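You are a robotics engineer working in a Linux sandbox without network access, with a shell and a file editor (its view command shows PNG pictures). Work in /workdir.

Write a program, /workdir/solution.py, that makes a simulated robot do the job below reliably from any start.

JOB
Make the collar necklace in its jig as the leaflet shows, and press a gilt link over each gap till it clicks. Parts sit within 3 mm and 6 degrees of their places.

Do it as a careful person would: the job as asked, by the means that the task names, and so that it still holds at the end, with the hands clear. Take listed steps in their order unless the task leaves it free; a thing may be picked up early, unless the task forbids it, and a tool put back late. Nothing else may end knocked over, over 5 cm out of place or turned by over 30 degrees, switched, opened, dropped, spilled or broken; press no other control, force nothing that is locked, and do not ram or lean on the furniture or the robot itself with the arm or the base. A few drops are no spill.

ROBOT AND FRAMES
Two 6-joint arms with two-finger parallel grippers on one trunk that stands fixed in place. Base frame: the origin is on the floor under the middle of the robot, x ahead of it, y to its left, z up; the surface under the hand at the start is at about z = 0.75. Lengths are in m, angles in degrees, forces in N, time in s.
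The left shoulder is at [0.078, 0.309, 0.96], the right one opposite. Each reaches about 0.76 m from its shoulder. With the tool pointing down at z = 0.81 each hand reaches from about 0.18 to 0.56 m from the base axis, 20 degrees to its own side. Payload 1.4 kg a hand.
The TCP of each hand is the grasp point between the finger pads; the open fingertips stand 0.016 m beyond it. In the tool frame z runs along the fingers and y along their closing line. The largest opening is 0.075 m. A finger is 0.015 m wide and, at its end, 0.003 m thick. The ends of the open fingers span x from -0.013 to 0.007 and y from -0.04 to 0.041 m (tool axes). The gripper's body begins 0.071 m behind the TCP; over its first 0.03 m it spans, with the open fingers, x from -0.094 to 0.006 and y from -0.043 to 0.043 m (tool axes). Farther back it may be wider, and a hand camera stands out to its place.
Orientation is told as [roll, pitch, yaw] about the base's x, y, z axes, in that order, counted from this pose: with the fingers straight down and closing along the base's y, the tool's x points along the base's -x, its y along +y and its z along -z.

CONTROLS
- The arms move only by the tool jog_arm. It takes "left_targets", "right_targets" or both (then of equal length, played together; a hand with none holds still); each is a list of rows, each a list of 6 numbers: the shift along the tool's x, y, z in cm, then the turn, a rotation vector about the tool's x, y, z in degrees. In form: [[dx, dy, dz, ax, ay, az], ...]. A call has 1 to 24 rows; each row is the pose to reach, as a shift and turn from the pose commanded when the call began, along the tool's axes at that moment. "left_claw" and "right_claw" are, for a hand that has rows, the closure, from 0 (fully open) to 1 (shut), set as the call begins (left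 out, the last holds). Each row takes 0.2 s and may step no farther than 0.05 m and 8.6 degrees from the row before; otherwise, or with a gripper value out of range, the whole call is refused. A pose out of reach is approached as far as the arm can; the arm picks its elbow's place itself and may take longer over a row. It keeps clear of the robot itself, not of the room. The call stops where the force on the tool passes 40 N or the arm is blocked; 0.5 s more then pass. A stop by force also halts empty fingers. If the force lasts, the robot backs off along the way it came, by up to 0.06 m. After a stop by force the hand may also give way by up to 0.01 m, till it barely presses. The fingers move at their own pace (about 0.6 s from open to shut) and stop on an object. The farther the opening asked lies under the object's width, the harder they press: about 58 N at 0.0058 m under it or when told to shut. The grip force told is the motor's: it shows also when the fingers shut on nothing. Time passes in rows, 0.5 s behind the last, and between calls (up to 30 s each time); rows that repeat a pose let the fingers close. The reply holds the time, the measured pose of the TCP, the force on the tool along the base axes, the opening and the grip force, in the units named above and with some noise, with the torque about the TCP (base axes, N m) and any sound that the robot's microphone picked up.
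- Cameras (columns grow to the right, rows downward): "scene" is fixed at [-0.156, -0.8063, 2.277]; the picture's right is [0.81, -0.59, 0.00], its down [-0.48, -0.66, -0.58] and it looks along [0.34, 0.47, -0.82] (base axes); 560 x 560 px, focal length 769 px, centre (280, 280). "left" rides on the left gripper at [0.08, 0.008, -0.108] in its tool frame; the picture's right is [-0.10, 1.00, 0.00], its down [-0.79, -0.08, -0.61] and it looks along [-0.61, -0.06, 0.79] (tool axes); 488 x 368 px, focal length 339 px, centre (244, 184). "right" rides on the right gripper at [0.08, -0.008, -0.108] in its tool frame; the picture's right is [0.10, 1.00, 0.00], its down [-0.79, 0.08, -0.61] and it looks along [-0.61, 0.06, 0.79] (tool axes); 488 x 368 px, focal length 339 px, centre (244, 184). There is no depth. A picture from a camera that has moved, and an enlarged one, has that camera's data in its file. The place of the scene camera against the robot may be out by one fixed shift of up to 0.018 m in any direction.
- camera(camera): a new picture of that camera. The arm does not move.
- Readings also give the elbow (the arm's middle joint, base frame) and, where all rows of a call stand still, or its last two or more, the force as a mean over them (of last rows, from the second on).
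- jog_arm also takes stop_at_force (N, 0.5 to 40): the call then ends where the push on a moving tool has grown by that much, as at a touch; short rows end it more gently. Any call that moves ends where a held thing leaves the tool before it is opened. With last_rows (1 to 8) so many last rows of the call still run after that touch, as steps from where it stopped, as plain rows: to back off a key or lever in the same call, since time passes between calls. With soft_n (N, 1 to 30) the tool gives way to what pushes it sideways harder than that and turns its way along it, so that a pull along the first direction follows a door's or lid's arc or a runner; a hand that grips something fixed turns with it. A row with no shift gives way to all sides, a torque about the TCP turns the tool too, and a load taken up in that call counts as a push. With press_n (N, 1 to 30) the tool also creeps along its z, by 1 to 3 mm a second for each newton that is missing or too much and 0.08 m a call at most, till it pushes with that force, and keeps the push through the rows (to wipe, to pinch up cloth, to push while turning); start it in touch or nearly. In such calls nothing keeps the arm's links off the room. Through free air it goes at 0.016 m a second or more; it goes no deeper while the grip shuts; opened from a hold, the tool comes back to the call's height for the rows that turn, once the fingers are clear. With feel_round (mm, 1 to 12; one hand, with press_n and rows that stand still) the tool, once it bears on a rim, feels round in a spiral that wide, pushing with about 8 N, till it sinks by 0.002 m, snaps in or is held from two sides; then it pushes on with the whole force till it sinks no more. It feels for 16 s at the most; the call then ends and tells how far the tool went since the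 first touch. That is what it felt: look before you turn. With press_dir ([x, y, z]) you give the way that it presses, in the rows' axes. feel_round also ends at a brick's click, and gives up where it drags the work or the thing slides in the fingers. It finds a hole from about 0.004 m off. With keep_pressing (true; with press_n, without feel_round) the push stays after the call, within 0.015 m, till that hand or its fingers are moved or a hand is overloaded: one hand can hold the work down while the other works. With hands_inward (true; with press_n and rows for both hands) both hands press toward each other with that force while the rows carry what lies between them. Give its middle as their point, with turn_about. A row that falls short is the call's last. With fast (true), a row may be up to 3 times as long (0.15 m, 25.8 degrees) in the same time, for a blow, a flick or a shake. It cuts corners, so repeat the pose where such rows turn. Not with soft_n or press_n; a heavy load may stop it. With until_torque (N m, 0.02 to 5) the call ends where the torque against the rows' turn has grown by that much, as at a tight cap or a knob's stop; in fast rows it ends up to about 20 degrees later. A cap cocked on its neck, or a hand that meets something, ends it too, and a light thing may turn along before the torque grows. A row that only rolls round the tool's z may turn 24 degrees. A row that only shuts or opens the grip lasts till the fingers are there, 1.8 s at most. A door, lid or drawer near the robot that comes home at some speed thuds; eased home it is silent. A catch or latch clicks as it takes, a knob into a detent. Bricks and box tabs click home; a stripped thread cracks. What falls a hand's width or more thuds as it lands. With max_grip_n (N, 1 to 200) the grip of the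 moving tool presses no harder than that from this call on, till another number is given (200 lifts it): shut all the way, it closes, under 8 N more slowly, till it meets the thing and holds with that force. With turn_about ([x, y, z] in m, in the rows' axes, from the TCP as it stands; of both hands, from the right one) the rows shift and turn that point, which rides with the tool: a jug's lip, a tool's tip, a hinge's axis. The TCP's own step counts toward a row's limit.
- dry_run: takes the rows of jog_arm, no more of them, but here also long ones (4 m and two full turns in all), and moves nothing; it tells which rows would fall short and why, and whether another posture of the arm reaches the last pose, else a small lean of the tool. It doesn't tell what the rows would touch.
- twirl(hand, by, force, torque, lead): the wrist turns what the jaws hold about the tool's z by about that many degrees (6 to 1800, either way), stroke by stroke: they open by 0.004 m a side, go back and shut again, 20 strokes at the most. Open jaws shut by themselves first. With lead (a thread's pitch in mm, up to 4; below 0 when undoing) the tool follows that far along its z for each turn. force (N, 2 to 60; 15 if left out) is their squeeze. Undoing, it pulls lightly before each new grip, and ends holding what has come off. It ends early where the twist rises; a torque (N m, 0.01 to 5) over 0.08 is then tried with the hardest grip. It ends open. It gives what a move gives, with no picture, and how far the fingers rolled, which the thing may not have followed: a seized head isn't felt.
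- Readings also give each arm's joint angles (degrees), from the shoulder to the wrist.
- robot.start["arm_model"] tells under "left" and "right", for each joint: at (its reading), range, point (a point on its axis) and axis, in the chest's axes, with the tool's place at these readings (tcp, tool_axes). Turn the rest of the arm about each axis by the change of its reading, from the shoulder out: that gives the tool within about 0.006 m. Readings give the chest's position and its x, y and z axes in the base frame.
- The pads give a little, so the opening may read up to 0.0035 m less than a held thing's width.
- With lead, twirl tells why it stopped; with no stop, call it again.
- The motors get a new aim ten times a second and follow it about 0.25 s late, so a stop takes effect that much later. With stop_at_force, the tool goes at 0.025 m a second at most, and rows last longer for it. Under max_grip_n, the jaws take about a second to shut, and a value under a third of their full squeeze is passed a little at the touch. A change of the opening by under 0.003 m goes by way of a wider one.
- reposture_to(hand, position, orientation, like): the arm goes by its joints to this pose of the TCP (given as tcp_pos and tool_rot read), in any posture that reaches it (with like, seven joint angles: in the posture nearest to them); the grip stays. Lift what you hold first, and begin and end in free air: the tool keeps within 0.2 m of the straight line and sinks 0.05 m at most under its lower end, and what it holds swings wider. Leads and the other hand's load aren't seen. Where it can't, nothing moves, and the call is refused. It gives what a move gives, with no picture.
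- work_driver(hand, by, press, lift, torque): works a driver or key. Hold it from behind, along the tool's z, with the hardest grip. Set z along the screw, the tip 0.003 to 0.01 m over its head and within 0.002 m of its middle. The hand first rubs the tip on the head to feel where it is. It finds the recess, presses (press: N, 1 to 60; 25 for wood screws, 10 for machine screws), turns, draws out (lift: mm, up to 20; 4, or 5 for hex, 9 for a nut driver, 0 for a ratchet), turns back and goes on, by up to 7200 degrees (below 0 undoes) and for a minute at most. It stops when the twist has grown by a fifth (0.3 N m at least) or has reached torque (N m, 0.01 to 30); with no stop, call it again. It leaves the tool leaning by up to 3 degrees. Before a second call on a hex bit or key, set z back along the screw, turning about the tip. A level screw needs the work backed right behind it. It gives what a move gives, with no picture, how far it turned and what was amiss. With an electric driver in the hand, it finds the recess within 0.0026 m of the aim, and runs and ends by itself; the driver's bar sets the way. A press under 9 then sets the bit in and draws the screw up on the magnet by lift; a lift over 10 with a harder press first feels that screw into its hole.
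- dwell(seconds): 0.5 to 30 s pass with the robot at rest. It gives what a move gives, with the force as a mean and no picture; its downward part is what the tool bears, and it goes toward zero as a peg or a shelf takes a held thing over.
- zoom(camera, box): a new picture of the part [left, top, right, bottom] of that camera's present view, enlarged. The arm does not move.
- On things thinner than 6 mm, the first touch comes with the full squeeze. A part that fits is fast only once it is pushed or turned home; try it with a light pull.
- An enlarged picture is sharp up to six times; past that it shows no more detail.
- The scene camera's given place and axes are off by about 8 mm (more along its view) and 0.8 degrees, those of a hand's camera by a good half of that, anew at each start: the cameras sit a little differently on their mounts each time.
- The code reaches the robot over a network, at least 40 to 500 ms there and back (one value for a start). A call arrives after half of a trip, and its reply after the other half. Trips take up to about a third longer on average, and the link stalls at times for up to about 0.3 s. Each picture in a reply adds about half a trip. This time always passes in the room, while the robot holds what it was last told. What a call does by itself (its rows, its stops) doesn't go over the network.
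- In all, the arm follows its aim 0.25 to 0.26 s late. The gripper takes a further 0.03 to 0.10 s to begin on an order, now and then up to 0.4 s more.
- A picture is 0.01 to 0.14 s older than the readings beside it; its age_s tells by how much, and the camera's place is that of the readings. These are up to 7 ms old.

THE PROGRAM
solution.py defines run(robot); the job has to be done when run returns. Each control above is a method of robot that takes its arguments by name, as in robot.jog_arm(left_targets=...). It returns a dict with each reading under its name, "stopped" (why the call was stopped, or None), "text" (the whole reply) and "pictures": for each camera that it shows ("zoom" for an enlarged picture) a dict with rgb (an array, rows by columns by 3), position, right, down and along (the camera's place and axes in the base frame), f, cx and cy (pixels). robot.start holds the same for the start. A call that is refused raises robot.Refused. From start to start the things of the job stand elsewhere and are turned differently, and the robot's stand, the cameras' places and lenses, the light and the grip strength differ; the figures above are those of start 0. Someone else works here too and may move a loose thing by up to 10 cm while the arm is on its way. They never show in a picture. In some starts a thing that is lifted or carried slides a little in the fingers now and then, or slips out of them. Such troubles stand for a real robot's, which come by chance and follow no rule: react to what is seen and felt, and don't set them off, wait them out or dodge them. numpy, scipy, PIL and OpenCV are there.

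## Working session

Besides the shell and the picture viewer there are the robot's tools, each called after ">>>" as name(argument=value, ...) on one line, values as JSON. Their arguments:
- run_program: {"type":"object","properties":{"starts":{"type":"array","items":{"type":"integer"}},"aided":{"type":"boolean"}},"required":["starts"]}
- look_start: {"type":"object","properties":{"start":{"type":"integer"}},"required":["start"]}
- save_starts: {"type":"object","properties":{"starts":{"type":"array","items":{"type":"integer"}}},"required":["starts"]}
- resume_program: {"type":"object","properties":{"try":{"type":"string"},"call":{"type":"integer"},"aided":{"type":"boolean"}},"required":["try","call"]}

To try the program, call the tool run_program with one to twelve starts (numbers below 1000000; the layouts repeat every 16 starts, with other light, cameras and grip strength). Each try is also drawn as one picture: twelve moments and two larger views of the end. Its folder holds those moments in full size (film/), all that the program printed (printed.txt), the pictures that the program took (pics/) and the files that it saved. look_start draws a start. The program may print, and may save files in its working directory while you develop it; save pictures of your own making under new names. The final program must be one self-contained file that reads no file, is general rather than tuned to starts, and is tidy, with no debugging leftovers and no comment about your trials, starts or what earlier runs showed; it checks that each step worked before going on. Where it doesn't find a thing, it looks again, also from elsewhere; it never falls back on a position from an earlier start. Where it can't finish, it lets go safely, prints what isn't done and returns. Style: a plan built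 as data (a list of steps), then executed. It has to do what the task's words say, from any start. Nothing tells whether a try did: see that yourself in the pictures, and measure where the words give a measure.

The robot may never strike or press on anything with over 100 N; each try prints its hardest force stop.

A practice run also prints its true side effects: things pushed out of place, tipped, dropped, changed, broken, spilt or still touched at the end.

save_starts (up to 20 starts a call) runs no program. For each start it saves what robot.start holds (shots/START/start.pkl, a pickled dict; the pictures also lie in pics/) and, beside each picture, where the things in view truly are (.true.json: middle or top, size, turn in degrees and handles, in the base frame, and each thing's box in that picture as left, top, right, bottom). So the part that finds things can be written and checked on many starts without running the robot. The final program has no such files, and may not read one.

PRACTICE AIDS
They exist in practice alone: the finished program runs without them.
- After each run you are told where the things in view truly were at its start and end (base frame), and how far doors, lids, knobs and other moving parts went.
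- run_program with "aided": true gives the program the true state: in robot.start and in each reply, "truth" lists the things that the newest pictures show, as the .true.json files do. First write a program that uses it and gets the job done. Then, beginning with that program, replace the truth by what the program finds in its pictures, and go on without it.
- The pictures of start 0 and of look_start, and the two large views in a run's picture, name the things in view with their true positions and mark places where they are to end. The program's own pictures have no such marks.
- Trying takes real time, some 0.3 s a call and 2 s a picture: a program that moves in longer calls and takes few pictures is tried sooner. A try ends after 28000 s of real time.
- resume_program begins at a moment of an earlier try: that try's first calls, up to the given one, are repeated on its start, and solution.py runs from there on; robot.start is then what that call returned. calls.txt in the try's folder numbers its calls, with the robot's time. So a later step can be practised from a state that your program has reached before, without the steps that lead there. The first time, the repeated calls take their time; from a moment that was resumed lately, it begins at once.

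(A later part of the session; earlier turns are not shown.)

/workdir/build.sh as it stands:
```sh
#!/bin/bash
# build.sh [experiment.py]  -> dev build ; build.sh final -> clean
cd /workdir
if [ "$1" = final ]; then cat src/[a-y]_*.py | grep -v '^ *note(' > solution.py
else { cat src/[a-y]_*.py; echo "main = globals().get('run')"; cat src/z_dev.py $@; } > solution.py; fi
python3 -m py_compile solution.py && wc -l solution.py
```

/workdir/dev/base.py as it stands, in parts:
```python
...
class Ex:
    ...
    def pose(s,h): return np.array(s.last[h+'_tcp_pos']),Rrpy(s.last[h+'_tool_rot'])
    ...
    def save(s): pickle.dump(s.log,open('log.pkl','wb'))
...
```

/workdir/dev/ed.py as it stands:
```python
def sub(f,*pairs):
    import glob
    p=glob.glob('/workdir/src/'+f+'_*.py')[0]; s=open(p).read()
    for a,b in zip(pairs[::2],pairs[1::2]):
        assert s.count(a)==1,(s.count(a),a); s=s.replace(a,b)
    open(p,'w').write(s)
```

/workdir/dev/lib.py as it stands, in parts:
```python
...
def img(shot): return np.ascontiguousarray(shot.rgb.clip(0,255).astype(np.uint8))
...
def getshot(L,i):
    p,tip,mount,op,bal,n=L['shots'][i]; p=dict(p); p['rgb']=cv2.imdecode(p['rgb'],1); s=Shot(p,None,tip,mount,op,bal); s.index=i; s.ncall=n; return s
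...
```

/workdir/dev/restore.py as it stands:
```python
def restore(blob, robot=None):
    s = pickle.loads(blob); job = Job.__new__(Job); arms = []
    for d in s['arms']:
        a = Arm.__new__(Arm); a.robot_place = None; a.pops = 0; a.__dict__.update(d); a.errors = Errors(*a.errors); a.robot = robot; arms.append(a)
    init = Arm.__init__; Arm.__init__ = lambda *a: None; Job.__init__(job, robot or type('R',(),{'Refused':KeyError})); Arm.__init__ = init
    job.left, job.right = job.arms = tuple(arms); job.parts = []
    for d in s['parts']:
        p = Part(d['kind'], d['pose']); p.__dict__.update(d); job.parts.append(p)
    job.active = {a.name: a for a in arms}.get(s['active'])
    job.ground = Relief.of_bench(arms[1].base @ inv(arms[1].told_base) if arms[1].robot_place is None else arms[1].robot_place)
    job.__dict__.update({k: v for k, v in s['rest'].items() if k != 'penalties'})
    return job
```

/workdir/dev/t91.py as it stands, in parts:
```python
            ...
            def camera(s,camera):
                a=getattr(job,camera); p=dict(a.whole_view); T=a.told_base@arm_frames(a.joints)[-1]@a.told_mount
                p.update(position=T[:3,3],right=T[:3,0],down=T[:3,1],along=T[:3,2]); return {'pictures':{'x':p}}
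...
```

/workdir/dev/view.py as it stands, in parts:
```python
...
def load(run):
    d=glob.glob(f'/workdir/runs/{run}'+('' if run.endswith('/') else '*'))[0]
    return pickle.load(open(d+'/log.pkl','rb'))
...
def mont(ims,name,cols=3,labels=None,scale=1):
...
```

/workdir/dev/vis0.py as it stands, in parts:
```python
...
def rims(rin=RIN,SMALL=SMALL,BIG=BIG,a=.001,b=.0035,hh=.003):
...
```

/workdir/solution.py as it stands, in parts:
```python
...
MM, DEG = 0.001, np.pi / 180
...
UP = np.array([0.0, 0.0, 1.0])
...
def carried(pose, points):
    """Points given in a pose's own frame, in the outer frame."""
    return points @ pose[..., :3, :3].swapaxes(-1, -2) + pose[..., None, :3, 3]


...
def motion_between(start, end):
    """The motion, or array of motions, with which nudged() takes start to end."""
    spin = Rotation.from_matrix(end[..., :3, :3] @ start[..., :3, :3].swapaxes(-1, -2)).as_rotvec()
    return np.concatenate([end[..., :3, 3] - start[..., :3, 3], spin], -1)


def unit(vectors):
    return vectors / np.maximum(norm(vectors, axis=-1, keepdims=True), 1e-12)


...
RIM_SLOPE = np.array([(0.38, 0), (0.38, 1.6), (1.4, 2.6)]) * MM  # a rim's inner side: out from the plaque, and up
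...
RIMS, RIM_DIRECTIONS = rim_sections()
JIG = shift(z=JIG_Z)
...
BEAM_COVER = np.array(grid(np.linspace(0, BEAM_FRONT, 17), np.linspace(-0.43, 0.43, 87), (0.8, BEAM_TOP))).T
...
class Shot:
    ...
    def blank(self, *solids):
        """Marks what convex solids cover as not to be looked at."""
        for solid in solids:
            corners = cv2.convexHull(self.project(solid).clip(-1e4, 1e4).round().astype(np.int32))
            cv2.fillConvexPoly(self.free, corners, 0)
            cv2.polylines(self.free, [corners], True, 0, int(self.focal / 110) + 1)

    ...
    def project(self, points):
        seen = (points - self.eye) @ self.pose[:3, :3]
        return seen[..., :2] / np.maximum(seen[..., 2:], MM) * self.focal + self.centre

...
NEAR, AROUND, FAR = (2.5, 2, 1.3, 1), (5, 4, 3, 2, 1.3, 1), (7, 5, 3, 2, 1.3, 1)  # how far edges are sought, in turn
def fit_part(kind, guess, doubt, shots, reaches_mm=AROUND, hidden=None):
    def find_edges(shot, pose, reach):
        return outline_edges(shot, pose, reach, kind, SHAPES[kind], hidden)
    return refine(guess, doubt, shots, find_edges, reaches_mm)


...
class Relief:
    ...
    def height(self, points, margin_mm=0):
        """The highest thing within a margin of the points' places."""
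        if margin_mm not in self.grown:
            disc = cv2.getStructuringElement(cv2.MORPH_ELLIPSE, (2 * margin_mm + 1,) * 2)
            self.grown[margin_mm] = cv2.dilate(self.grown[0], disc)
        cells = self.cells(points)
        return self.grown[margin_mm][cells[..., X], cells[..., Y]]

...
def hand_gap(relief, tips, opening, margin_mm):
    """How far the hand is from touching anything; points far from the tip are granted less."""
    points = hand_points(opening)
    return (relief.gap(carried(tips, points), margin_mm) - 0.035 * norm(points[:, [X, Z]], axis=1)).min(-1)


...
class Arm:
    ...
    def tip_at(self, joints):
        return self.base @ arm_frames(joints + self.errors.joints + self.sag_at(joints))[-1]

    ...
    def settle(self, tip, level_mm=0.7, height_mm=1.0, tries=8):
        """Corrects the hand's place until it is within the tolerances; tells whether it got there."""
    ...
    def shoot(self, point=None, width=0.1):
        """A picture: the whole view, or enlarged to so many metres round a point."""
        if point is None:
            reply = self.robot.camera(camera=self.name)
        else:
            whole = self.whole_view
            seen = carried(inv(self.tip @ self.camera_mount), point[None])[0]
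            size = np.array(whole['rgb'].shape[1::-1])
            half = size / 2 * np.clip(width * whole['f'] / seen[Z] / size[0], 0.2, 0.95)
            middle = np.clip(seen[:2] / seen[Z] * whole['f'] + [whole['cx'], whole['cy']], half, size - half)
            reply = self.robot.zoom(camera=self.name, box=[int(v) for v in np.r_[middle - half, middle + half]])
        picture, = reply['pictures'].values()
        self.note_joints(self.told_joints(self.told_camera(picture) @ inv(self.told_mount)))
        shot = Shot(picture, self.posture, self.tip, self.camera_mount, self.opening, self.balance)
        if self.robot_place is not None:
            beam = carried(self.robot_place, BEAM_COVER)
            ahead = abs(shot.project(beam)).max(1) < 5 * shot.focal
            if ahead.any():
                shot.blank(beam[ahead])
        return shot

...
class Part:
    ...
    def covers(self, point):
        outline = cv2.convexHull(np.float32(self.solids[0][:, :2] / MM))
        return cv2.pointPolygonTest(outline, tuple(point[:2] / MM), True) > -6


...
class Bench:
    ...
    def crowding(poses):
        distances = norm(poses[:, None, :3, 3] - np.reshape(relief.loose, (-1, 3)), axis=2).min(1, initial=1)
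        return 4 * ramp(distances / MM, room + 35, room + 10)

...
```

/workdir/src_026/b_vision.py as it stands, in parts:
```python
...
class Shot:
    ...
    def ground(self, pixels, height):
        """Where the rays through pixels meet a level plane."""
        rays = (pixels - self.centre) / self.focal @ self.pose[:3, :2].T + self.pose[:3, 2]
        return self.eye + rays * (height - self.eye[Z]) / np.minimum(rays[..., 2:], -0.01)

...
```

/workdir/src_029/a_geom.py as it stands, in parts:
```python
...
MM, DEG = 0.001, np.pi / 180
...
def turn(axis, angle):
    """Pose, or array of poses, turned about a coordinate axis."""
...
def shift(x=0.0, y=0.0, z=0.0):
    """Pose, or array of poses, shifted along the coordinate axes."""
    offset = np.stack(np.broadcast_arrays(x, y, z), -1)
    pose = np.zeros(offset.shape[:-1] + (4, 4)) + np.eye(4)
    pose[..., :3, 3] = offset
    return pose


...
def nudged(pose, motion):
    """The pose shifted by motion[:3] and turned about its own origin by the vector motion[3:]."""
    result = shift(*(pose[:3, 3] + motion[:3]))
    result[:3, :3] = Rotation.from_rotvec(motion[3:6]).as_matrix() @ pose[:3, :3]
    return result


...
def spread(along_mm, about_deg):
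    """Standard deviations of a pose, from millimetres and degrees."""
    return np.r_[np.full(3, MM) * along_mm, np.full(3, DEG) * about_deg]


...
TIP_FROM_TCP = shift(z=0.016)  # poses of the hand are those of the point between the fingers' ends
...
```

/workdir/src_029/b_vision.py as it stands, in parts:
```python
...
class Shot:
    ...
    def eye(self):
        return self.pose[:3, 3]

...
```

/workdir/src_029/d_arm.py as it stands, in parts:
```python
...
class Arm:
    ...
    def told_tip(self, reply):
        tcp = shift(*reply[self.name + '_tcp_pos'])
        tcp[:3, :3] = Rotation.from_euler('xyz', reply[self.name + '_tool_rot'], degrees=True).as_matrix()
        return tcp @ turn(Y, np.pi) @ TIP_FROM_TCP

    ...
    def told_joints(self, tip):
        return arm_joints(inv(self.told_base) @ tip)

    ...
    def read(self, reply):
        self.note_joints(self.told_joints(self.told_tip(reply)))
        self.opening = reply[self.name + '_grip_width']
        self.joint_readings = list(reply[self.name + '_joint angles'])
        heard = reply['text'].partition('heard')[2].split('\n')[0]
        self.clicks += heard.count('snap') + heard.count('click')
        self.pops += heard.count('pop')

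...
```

```bash
cd /workdir/dev && cat > t92.py <<'E'
exec(open('/workdir/dev/lib.py').read())
L=load('029_start82/'); job=restore(L['states'][10][2]); a=job.right; h='right'
aim=None
for i in list(range(428,442))+list(range(456,468)):
    n,k,r=L['calls'][i]
    if n=='zoom': continue
    q=a.told_joints(a.told_tip(r))
    if n=='reposture_to': aim=shift(*k['position']); aim[:3,:3]=Rotation.from_euler('xyz',k['orientation'],degrees=True).as_matrix(); aim=aim@turn(Y,np.pi)
    else:
        row=np.array(k[h+'_targets'][-1])*spread(10,1); aim=aim@nudged(np.eye(4),row)
    qa=a.told_joints(aim@TIP_FROM_TCP)
    print(i+1,n[:4],r[h+'_tcp_pos'],(aim[:3,3]*1000).round(1),(q/DEG).round(1),((q-qa)/DEG).round(2),r[h+'_wrist_force'])
print(a.errors.joints/DEG)
E
python3 t92.py | cut -c1-330
```

```text
429 repo [0.4372, -0.1155, 0.8546] [ 437.5 -115.8  854.2] [ 14.4  37.1  88.7  43.3 -31.6  -3.7] [ 0.05 -0.   -0.1   0.18 -0.01 -0.02] [-0.2, -0.1, 0.1]
430 jog_ [0.3878, 0.1718, 0.8172] [388.1 172.1 817.9] [55.3 66.6 39.6 49.3  2.9  9.9] [-0.03 -0.19  0.52 -0.33 -0.19 -0.26] [2.3, 4.4, 0.4]
432 jog_ [0.3882, 0.1734, 0.7991] [388.  172.6 794.4] [55.3 67.7 41.6 46.1  2.9 10.2] [-0.09 -0.42 -0.17  0.3  -0.47 -0.23] [1.5, 1.5, 0.5]
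433 jog_ [0.3873, 0.1736, 0.7851] [387.9 172.8 782.4] [55.4 68.7 42.8 44.1  3.  10.2] [-0.01 -0.16 -0.28  0.36 -0.41 -0.17] [-5.8, -9.3, 1.8]
434 jog_ [0.3911, 0.1735, 0.789] [391.2 173.  788.9] [55.2 68.6 42.3 44.3  3.3 10.2] [-0.01  0.43 -0.91  0.65 -0.19 -0.13] [2.9, 4.0, -1.0]
435 jog_ [0.3903, 0.1721, 0.7848] [391.5 172.3 787.2] [55.2 68.7 43.  43.8  3.3 10.3] [ 0.13  0.38 -0.3   0.26  0.14 -0.06] [1.6, 3.4, -0.8]
436 jog_ [0.3899, 0.1712, 0.7842] [391.2 172.  789.2] [55.2 68.4 43.5 43.6  3.3 10.3] [ 0.12  0.36  0.33 -0.32  0.21 -0.04] [0.1, 1.9, -0.6]
437 jog_ [0.3895, 0.1707, 0.784] [390.7 170.8 784.6] [55.2 68.5 43.3 43.9  3.3 10.2] [ 0.17 -0.13  0.37 -0.14  0.23 -0.13] [-1.5, -2.4, 0.5]
438 jog_ [0.3908, 0.1719, 0.787] [391.9 172.9 788.7] [55.1 68.4 43.  43.9  3.3 10.5] [0.12 0.05 0.2  0.08 0.32 0.02] [-0.5, 1.5, 0.0]
439 jog_ [0.3909, 0.1733, 0.787] [391.  171.6 784. ] [55.2 68.6 42.8 43.8  3.2 10.1] [ 0.17 -0.23 -0.14  0.01  0.22 -0.01] [1.3, 2.4, 0.1]
440 jog_ [0.3888, 0.169, 0.781] [390.4 171.2 786.7] [55.1 68.4 44.1 43.5  3.2 10.3] [ 0.03  0.11  0.98 -0.55  0.04 -0.17] [-6.7, -10.5, -0.3]
441 jog_ [0.3881, 0.1683, 0.8083] [389.6 168.6 813.9] [55.1 67.2 40.3 48.9  3.2 10.3] [ 0.12  0.72 -0.26  0.1   0.06  0.07] [-6.4, -8.5, -0.9]
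442 jog_ [0.1646, -0.4803, 0.9956] [ 163.9 -480.   995.2] [-59.7  -7.9 107.9  76.    0.3   0.4] [ 0.3   0.05 -0.14 -0.01  0.33  0.4 ] [3.0, -3.6, 1.8]Traceback (most recent call last):
  File "/workdir/dev/t92.py", line 10, in <module>
    row=np.array(k[h+'_targets'][-1])*spread(10,1); aim=aim@nudged(np.eye(4),row)
                 ~^^^^^^^^^^^^^^
KeyError: 'right_targets'
```

```bash
cd /workdir/dev && cat > e5.py <<'E'
from ed import sub
sub('d',
'''        if point is None:
            reply = self.robot.camera(camera=self.name)
        else:
            whole = self.whole_view
            seen = carried(inv(self.tip @ self.camera_mount), point[None])[0]
            size = np.array(whole['rgb'].shape[1::-1])
            half = size / 2 * np.clip(width * whole['f'] / seen[Z] / size[0], 0.2, 0.95)
            middle = np.clip(seen[:2] / seen[Z] * whole['f'] + [whole['cx'], whole['cy']], half, size - half)
''','''        if point is None:
            reply, distance = self.robot.camera(camera=self.name), np.inf
        else:
            whole = self.whole_view
            *aside, distance = carried(inv(self.tip @ self.camera_mount), point[None])[0]
            size, scale = np.array(whole['rgb'].shape[1::-1]), whole['f'] / distance
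            half = size / 2 * np.clip(width * scale / size[0], 0.2, 0.95)
            middle = np.clip(np.array(aside) * scale + [whole['cx'], whole['cy']], half, size - half)
''',
'''            ahead = abs(shot.project(beam)).max(1) < 5 * shot.focal
            if ahead.any():
                shot.blank(beam[ahead])
''','''            seen = carried(inv(shot.pose), beam)
            in_the_way = (abs(seen[:, :2]).max(1) < 4 * seen[:, Z]) & (seen[:, Z] < distance)
            if in_the_way.any():
                shot.blank(beam[in_the_way])
''')
E
python3 e5.py; cat > t92.py <<'E'
exec(open('/workdir/dev/lib.py').read())
ims=[];lab=[]
for run_,idx in (('029_start68/',(210,223)),('029_start82/',range(30,46)),):
  L=load(run_); job=restore(L['states'][1][2])
  for i in idx:
    s=getshot(L,i); beam=carried(job.right.robot_place,BEAM_COVER); seen=carried(inv(s.pose),beam); d=.145 if i>200 else np.inf
    w=(abs(seen[:, :2]).max(1) < 4 * seen[:, Z]) & (seen[:, Z] < d)
    f=s.free.copy()
    if w.any(): s.blank(beam[w])
    if i>200 or (f!=s.free).any(): ims.append(np.uint8(img(s)*(.5+.5*s.free[...,None])+[60,0,0]*(1-s.free[...,None]))); lab.append(str(i))
mont(ims[:8],'a',4,lab,.55)
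E
python3 t92.py; cd ..; ./build.sh final; awk 'length>120{print NR": "length": "$0}' solution.py; python3 -m pyflakes solution.py 2>&1 | head
```

```text
1829 solution.py
222: 122:                 sections.append([a + (b - a) * part + out * across + [0, 0, up] for across, up in np.r_[RIM_SLOPE, back]])
929: 122:             return np.einsum('si,sij->sj', motion_between(JIG, self.tip_at(postures) @ self.camera_mount @ seen), weights)
1200: 121:                 arm.errors = arm.errors._replace(base=motion_between(arm.told_base, JIG @ inv(fit.pose) @ arm.told_base))
1323: 121:             leads = [lead for lead in leads if not any(part.covers(lead) for part in self.parts if part.bearing is None)]
1366: 122:         tight, loose = (np.minimum(*(hand_gap(relief, tips, width + s, margin) for s in (0, spare))) for margin in (1, 4))
1415: 124:         yield slots, [(slots @ shift(z=-6 * MM) @ turn(X, lean * DEG) @ shift(z=9 * MM), (lean / 16) ** 2 + crowding(slots))
1562: 123:             slid = max((fit_part(kind, guess, spread((3, 0.5, 3), (1, 5, 1)), views, FAR) for guess in guesses), key=merit)
1604: 122:         slotted = meant.kind == 'link' and goal[Z, Z] > 0.7 and self.ground.height(meant.place, 4) - meant.bottom > 3 * MM
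1664: 122:         """Brings the held part to the start of its way in, by a picture of it and the jig; gives the hand's last pose."""
python3.13: No module named pyflakes
```

View /workdir/pics/a.png

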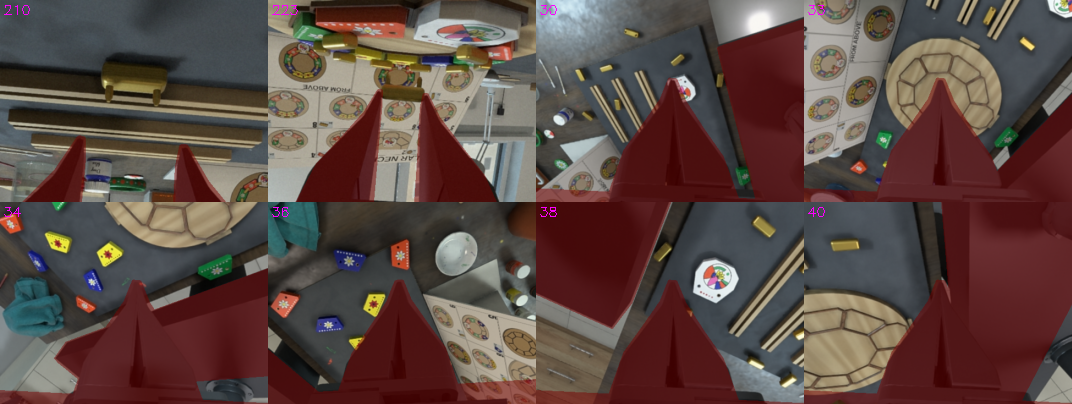

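```bash
cd /workdir/dev && cat > e6.py <<'E'
from ed import sub
sub('a','''            for part in np.linspace(0.15, 0.85, int(norm(b - a) / 0.005)):
                sections.append([a + (b - a) * part + out * across + [0, 0, up] for across, up in np.r_[RIM_SLOPE, back]])
''','''            for part in np.linspace(0.15, 0.85, int(norm(b - a) / 0.005)):
                sections.append(a + (b - a) * part + np.r_[RIM_SLOPE, back] @ [out, UP])
''',"np.cross(unit(b - a), [0, 0, 1])","np.cross(unit(b - a), UP)")
sub('d','''            return np.einsum('si,sij->sj', motion_between(JIG, self.tip_at(postures) @ self.camera_mount @ seen), weights)
''','''            misses = motion_between(JIG, self.tip_at(postures) @ self.camera_mount @ seen)
            return np.einsum('si,sij->sj', misses, weights)
''')
sub('e','''                arm.errors = arm.errors._replace(base=motion_between(arm.told_base, JIG @ inv(fit.pose) @ arm.told_base))
''','''                base = JIG @ inv(fit.pose) @ arm.told_base
                arm.errors = arm.errors._replace(base=motion_between(arm.told_base, base))
''',
'''            leads = [lead for lead in leads if not any(part.covers(lead) for part in self.parts if part.bearing is None)]
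''','''            loose = [part for part in self.parts if part.bearing is None]
            leads = [lead for lead in leads if not any(part.covers(lead) for part in loose)]
''')
sub('f','''        tight, loose = (np.minimum(*(hand_gap(relief, tips, width + s, margin) for s in (0, spare))) for margin in (1, 4))
''','''        tight, loose = (np.minimum(hand_gap(relief, tips, width, margin), hand_gap(relief, tips, width + spare, margin))
                        for margin in (1, 4))
''',
'''        yield slots, [(slots @ shift(z=-6 * MM) @ turn(X, lean * DEG) @ shift(z=9 * MM), (lean / 16) ** 2 + crowding(slots))
                      for lean in range(-30, 31, 10)]
''','''        yield slots, [(slots @ shift(z=-6 * MM) @ turn(X, lean * DEG) @ shift(z=9 * MM),
                       (lean / 16) ** 2 + crowding(slots)) for lean in range(-30, 31, 10)]
''')
sub('g','''            slid = max((fit_part(kind, guess, spread((3, 0.5, 3), (1, 5, 1)), views, FAR) for guess in guesses), key=merit)
''','''            doubt = spread((3, 0.5, 3), (1, 5, 1))
            slid = max((fit_part(kind, guess, doubt, views, FAR) for guess in guesses), key=merit)
''',
'''        slotted = meant.kind == 'link' and goal[Z, Z] > 0.7 and self.ground.height(meant.place, 4) - meant.bottom > 3 * MM
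        arm.settle(shift(z=9 * MM) @ tip, 0.8, 1.5)
        if slotted:
''','''        between_rails = self.ground.height(meant.place, 4) - meant.bottom > 3 * MM
        arm.settle(shift(z=9 * MM) @ tip, 0.8, 1.5)
        if meant.kind == 'link' and goal[Z, Z] > 0.7 and between_rails:
''',
'''"""Brings the held part to the start of its way in, by a picture of it and the jig; gives the hand's last pose."""''',
'''"""Brings the held part to the start of its way in, by a picture; gives the hand's pose at the end of it."""''')
E
python3 -c "
exec(open('/workdir/dev/lib.py').read()); np.save('/tmp/rims.npy',RIMS)"; python3 e6.py; python3 -c "
exec(open('/workdir/dev/lib.py').read()); print(abs(np.load('/tmp/rims.npy')-RIMS).max())"; cd ..; ./build.sh final; awk 'length>120{print NR": "length": "$0}' solution.py
python3 - <<'E'
import ast,re,collections,builtins,symtable
s=open('/workdir/solution.py').read(); t=ast.parse(s)
loads=collections.Counter(n.id for n in ast.walk(t) if isinstance(n,ast.Name) and isinstance(n.ctx,ast.Load))
attrs=collections.Counter(n.attr for n in ast.walk(t) if isinstance(n,ast.Attribute) and isinstance(n.ctx,ast.Load))
for n in ast.walk(t):
    if isinstance(n,(ast.FunctionDef,ast.ClassDef)) and not loads[n.name] and not attrs[n.name]: print('unused def',n.name)
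    if isinstance(n,ast.Attribute) and isinstance(n.ctx,ast.Store) and not attrs[n.attr]: print('unused attr',n.attr)
    if isinstance(n,ast.FunctionDef):
        l={m.id for m in ast.walk(n) if isinstance(m,ast.Name) and isinstance(m.ctx,ast.Load)}
        for m in ast.walk(n):
            if isinstance(m,ast.Name) and isinstance(m.ctx,ast.Store) and m.id not in l and m.id!='_': print('unused local',n.name,m.id)
            if isinstance(m,ast.arg) and m.arg not in l and m.arg not in('self','_','cls'): print('unused arg',n.name,m.arg)
top=symtable.symtable(s,'x','exec'); G={x.get_name() for x in top.get_symbols() if x.is_assigned() or x.is_imported()}
print('unused globals',[g for g in G if not loads[g]])
def walk(tb):
    for x in tb.get_symbols():
        if x.is_global() and x.get_name() not in G and not hasattr(builtins,x.get_name()): print('undefined',tb.get_name(),x.get_name())
    for c in tb.get_children(): walk(c)
walk(top)
E
grep -n "#" solution.py | grep -v "# ---" | cut -c1-150 | sed 's/^\([0-9]*\):.*#/\1 #/' ; grep -nE "note\(|truth|open\(|pickle|traceback" solution.py
```

```text
0.0
1834 solution.py
unused local best_overlay score
unused local best_overlay score
unused def inspect
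unused def secure
unused def withdraw
unused globals []
26 # The leaflet's order. Bearings are degrees round the jig's middle; the big pocket is at 180.
154 # a rim's inner side: out from the plaque, and up
163 # solids: convex point sets; top: corners of the sharp-edged top face, if there is one.
220 # neighbours' rims lie back to back
234 # poses of the hand are those of the point between the fingers' ends
238 # how far the robot lets an arm cross in front of its trunk
239 # it carries the shoulders
240 # of its cover
244 # Sections of a finger in mm: height over its end, back edge, front edge, thickness.
400 # points: on the model, in its own frame; planes: where the picture shows them; support: 0 to 1.
475 # and not a white dot
479 # a thing darkens toward its rim, which makes it look smaller
505 # how far edges are sought, in turn
587 # it looks much like one with its pegs in a slot
642 # the places of the parts that a touch would upset
658 # other people's things lie round the board
662 # the leaflet leans back
710 # of its side view
742 # tip: the hand's pose in the part's frame; width: what the jaws close on; cost: how poor a hold it is.
744 # x and depth in mm, cost
789 # Poses of the shut hand with its leading corner just over the middle of a link's back.
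796 # How an arm truly stands: its base in the work frame, errors of its joint readings, its give under
797 # its own weight, and the turn of its camera about the tip.
801 # how far the joints stop short of their aim
802 # of the joints, in N m a radian
803 # of the first joint
804 # where the left hand's place is read truly when it points down
815 # of the jig: the posture, the jig's pose in the camera and how firm that is
818 # how often a link was heard to go home, and to come out again
824 # -- readings
852 # -- the calibrated model
938 # -- motion
1053 # -- pictures
1115 # each in the order of search
1116 # what each camera's colours are balanced to
1126 # places where a part has gone missing
1127 # what the last survey has left missing
1228 # -- finding the parts
1345 # One pick and place: grasp is an index into GRASPS, spare what the jaws open beyond the part's
1346 # width, and goal where the part is let go: its seat if final, else a place to take it anew from.
1347 # With a skew the hand comes at the part askew, and its closing jaws turn the part by that angle.
1361 # between the pegs
1411 # it is left to fall over; from its pegs it falls on to a side
1468 # Tries at a link's holes: how far ahead to aim, and how near its seat the link has to sink before it is pressed.
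1478 # the part in the active hand, with its pose in the tip's frame
1479 # its pose there when it was taken, or when it was last seen to have slid
1498 # -- taking and putting down
1564 # it may have slid, or turned between the pads
1641 # -- seating
1759 # the way in which the camera judges worst
1791 # -- setbacks
888:        """How far the joints, as read and in truth, stay from their limits; below zero a pose is out of reach."""
```

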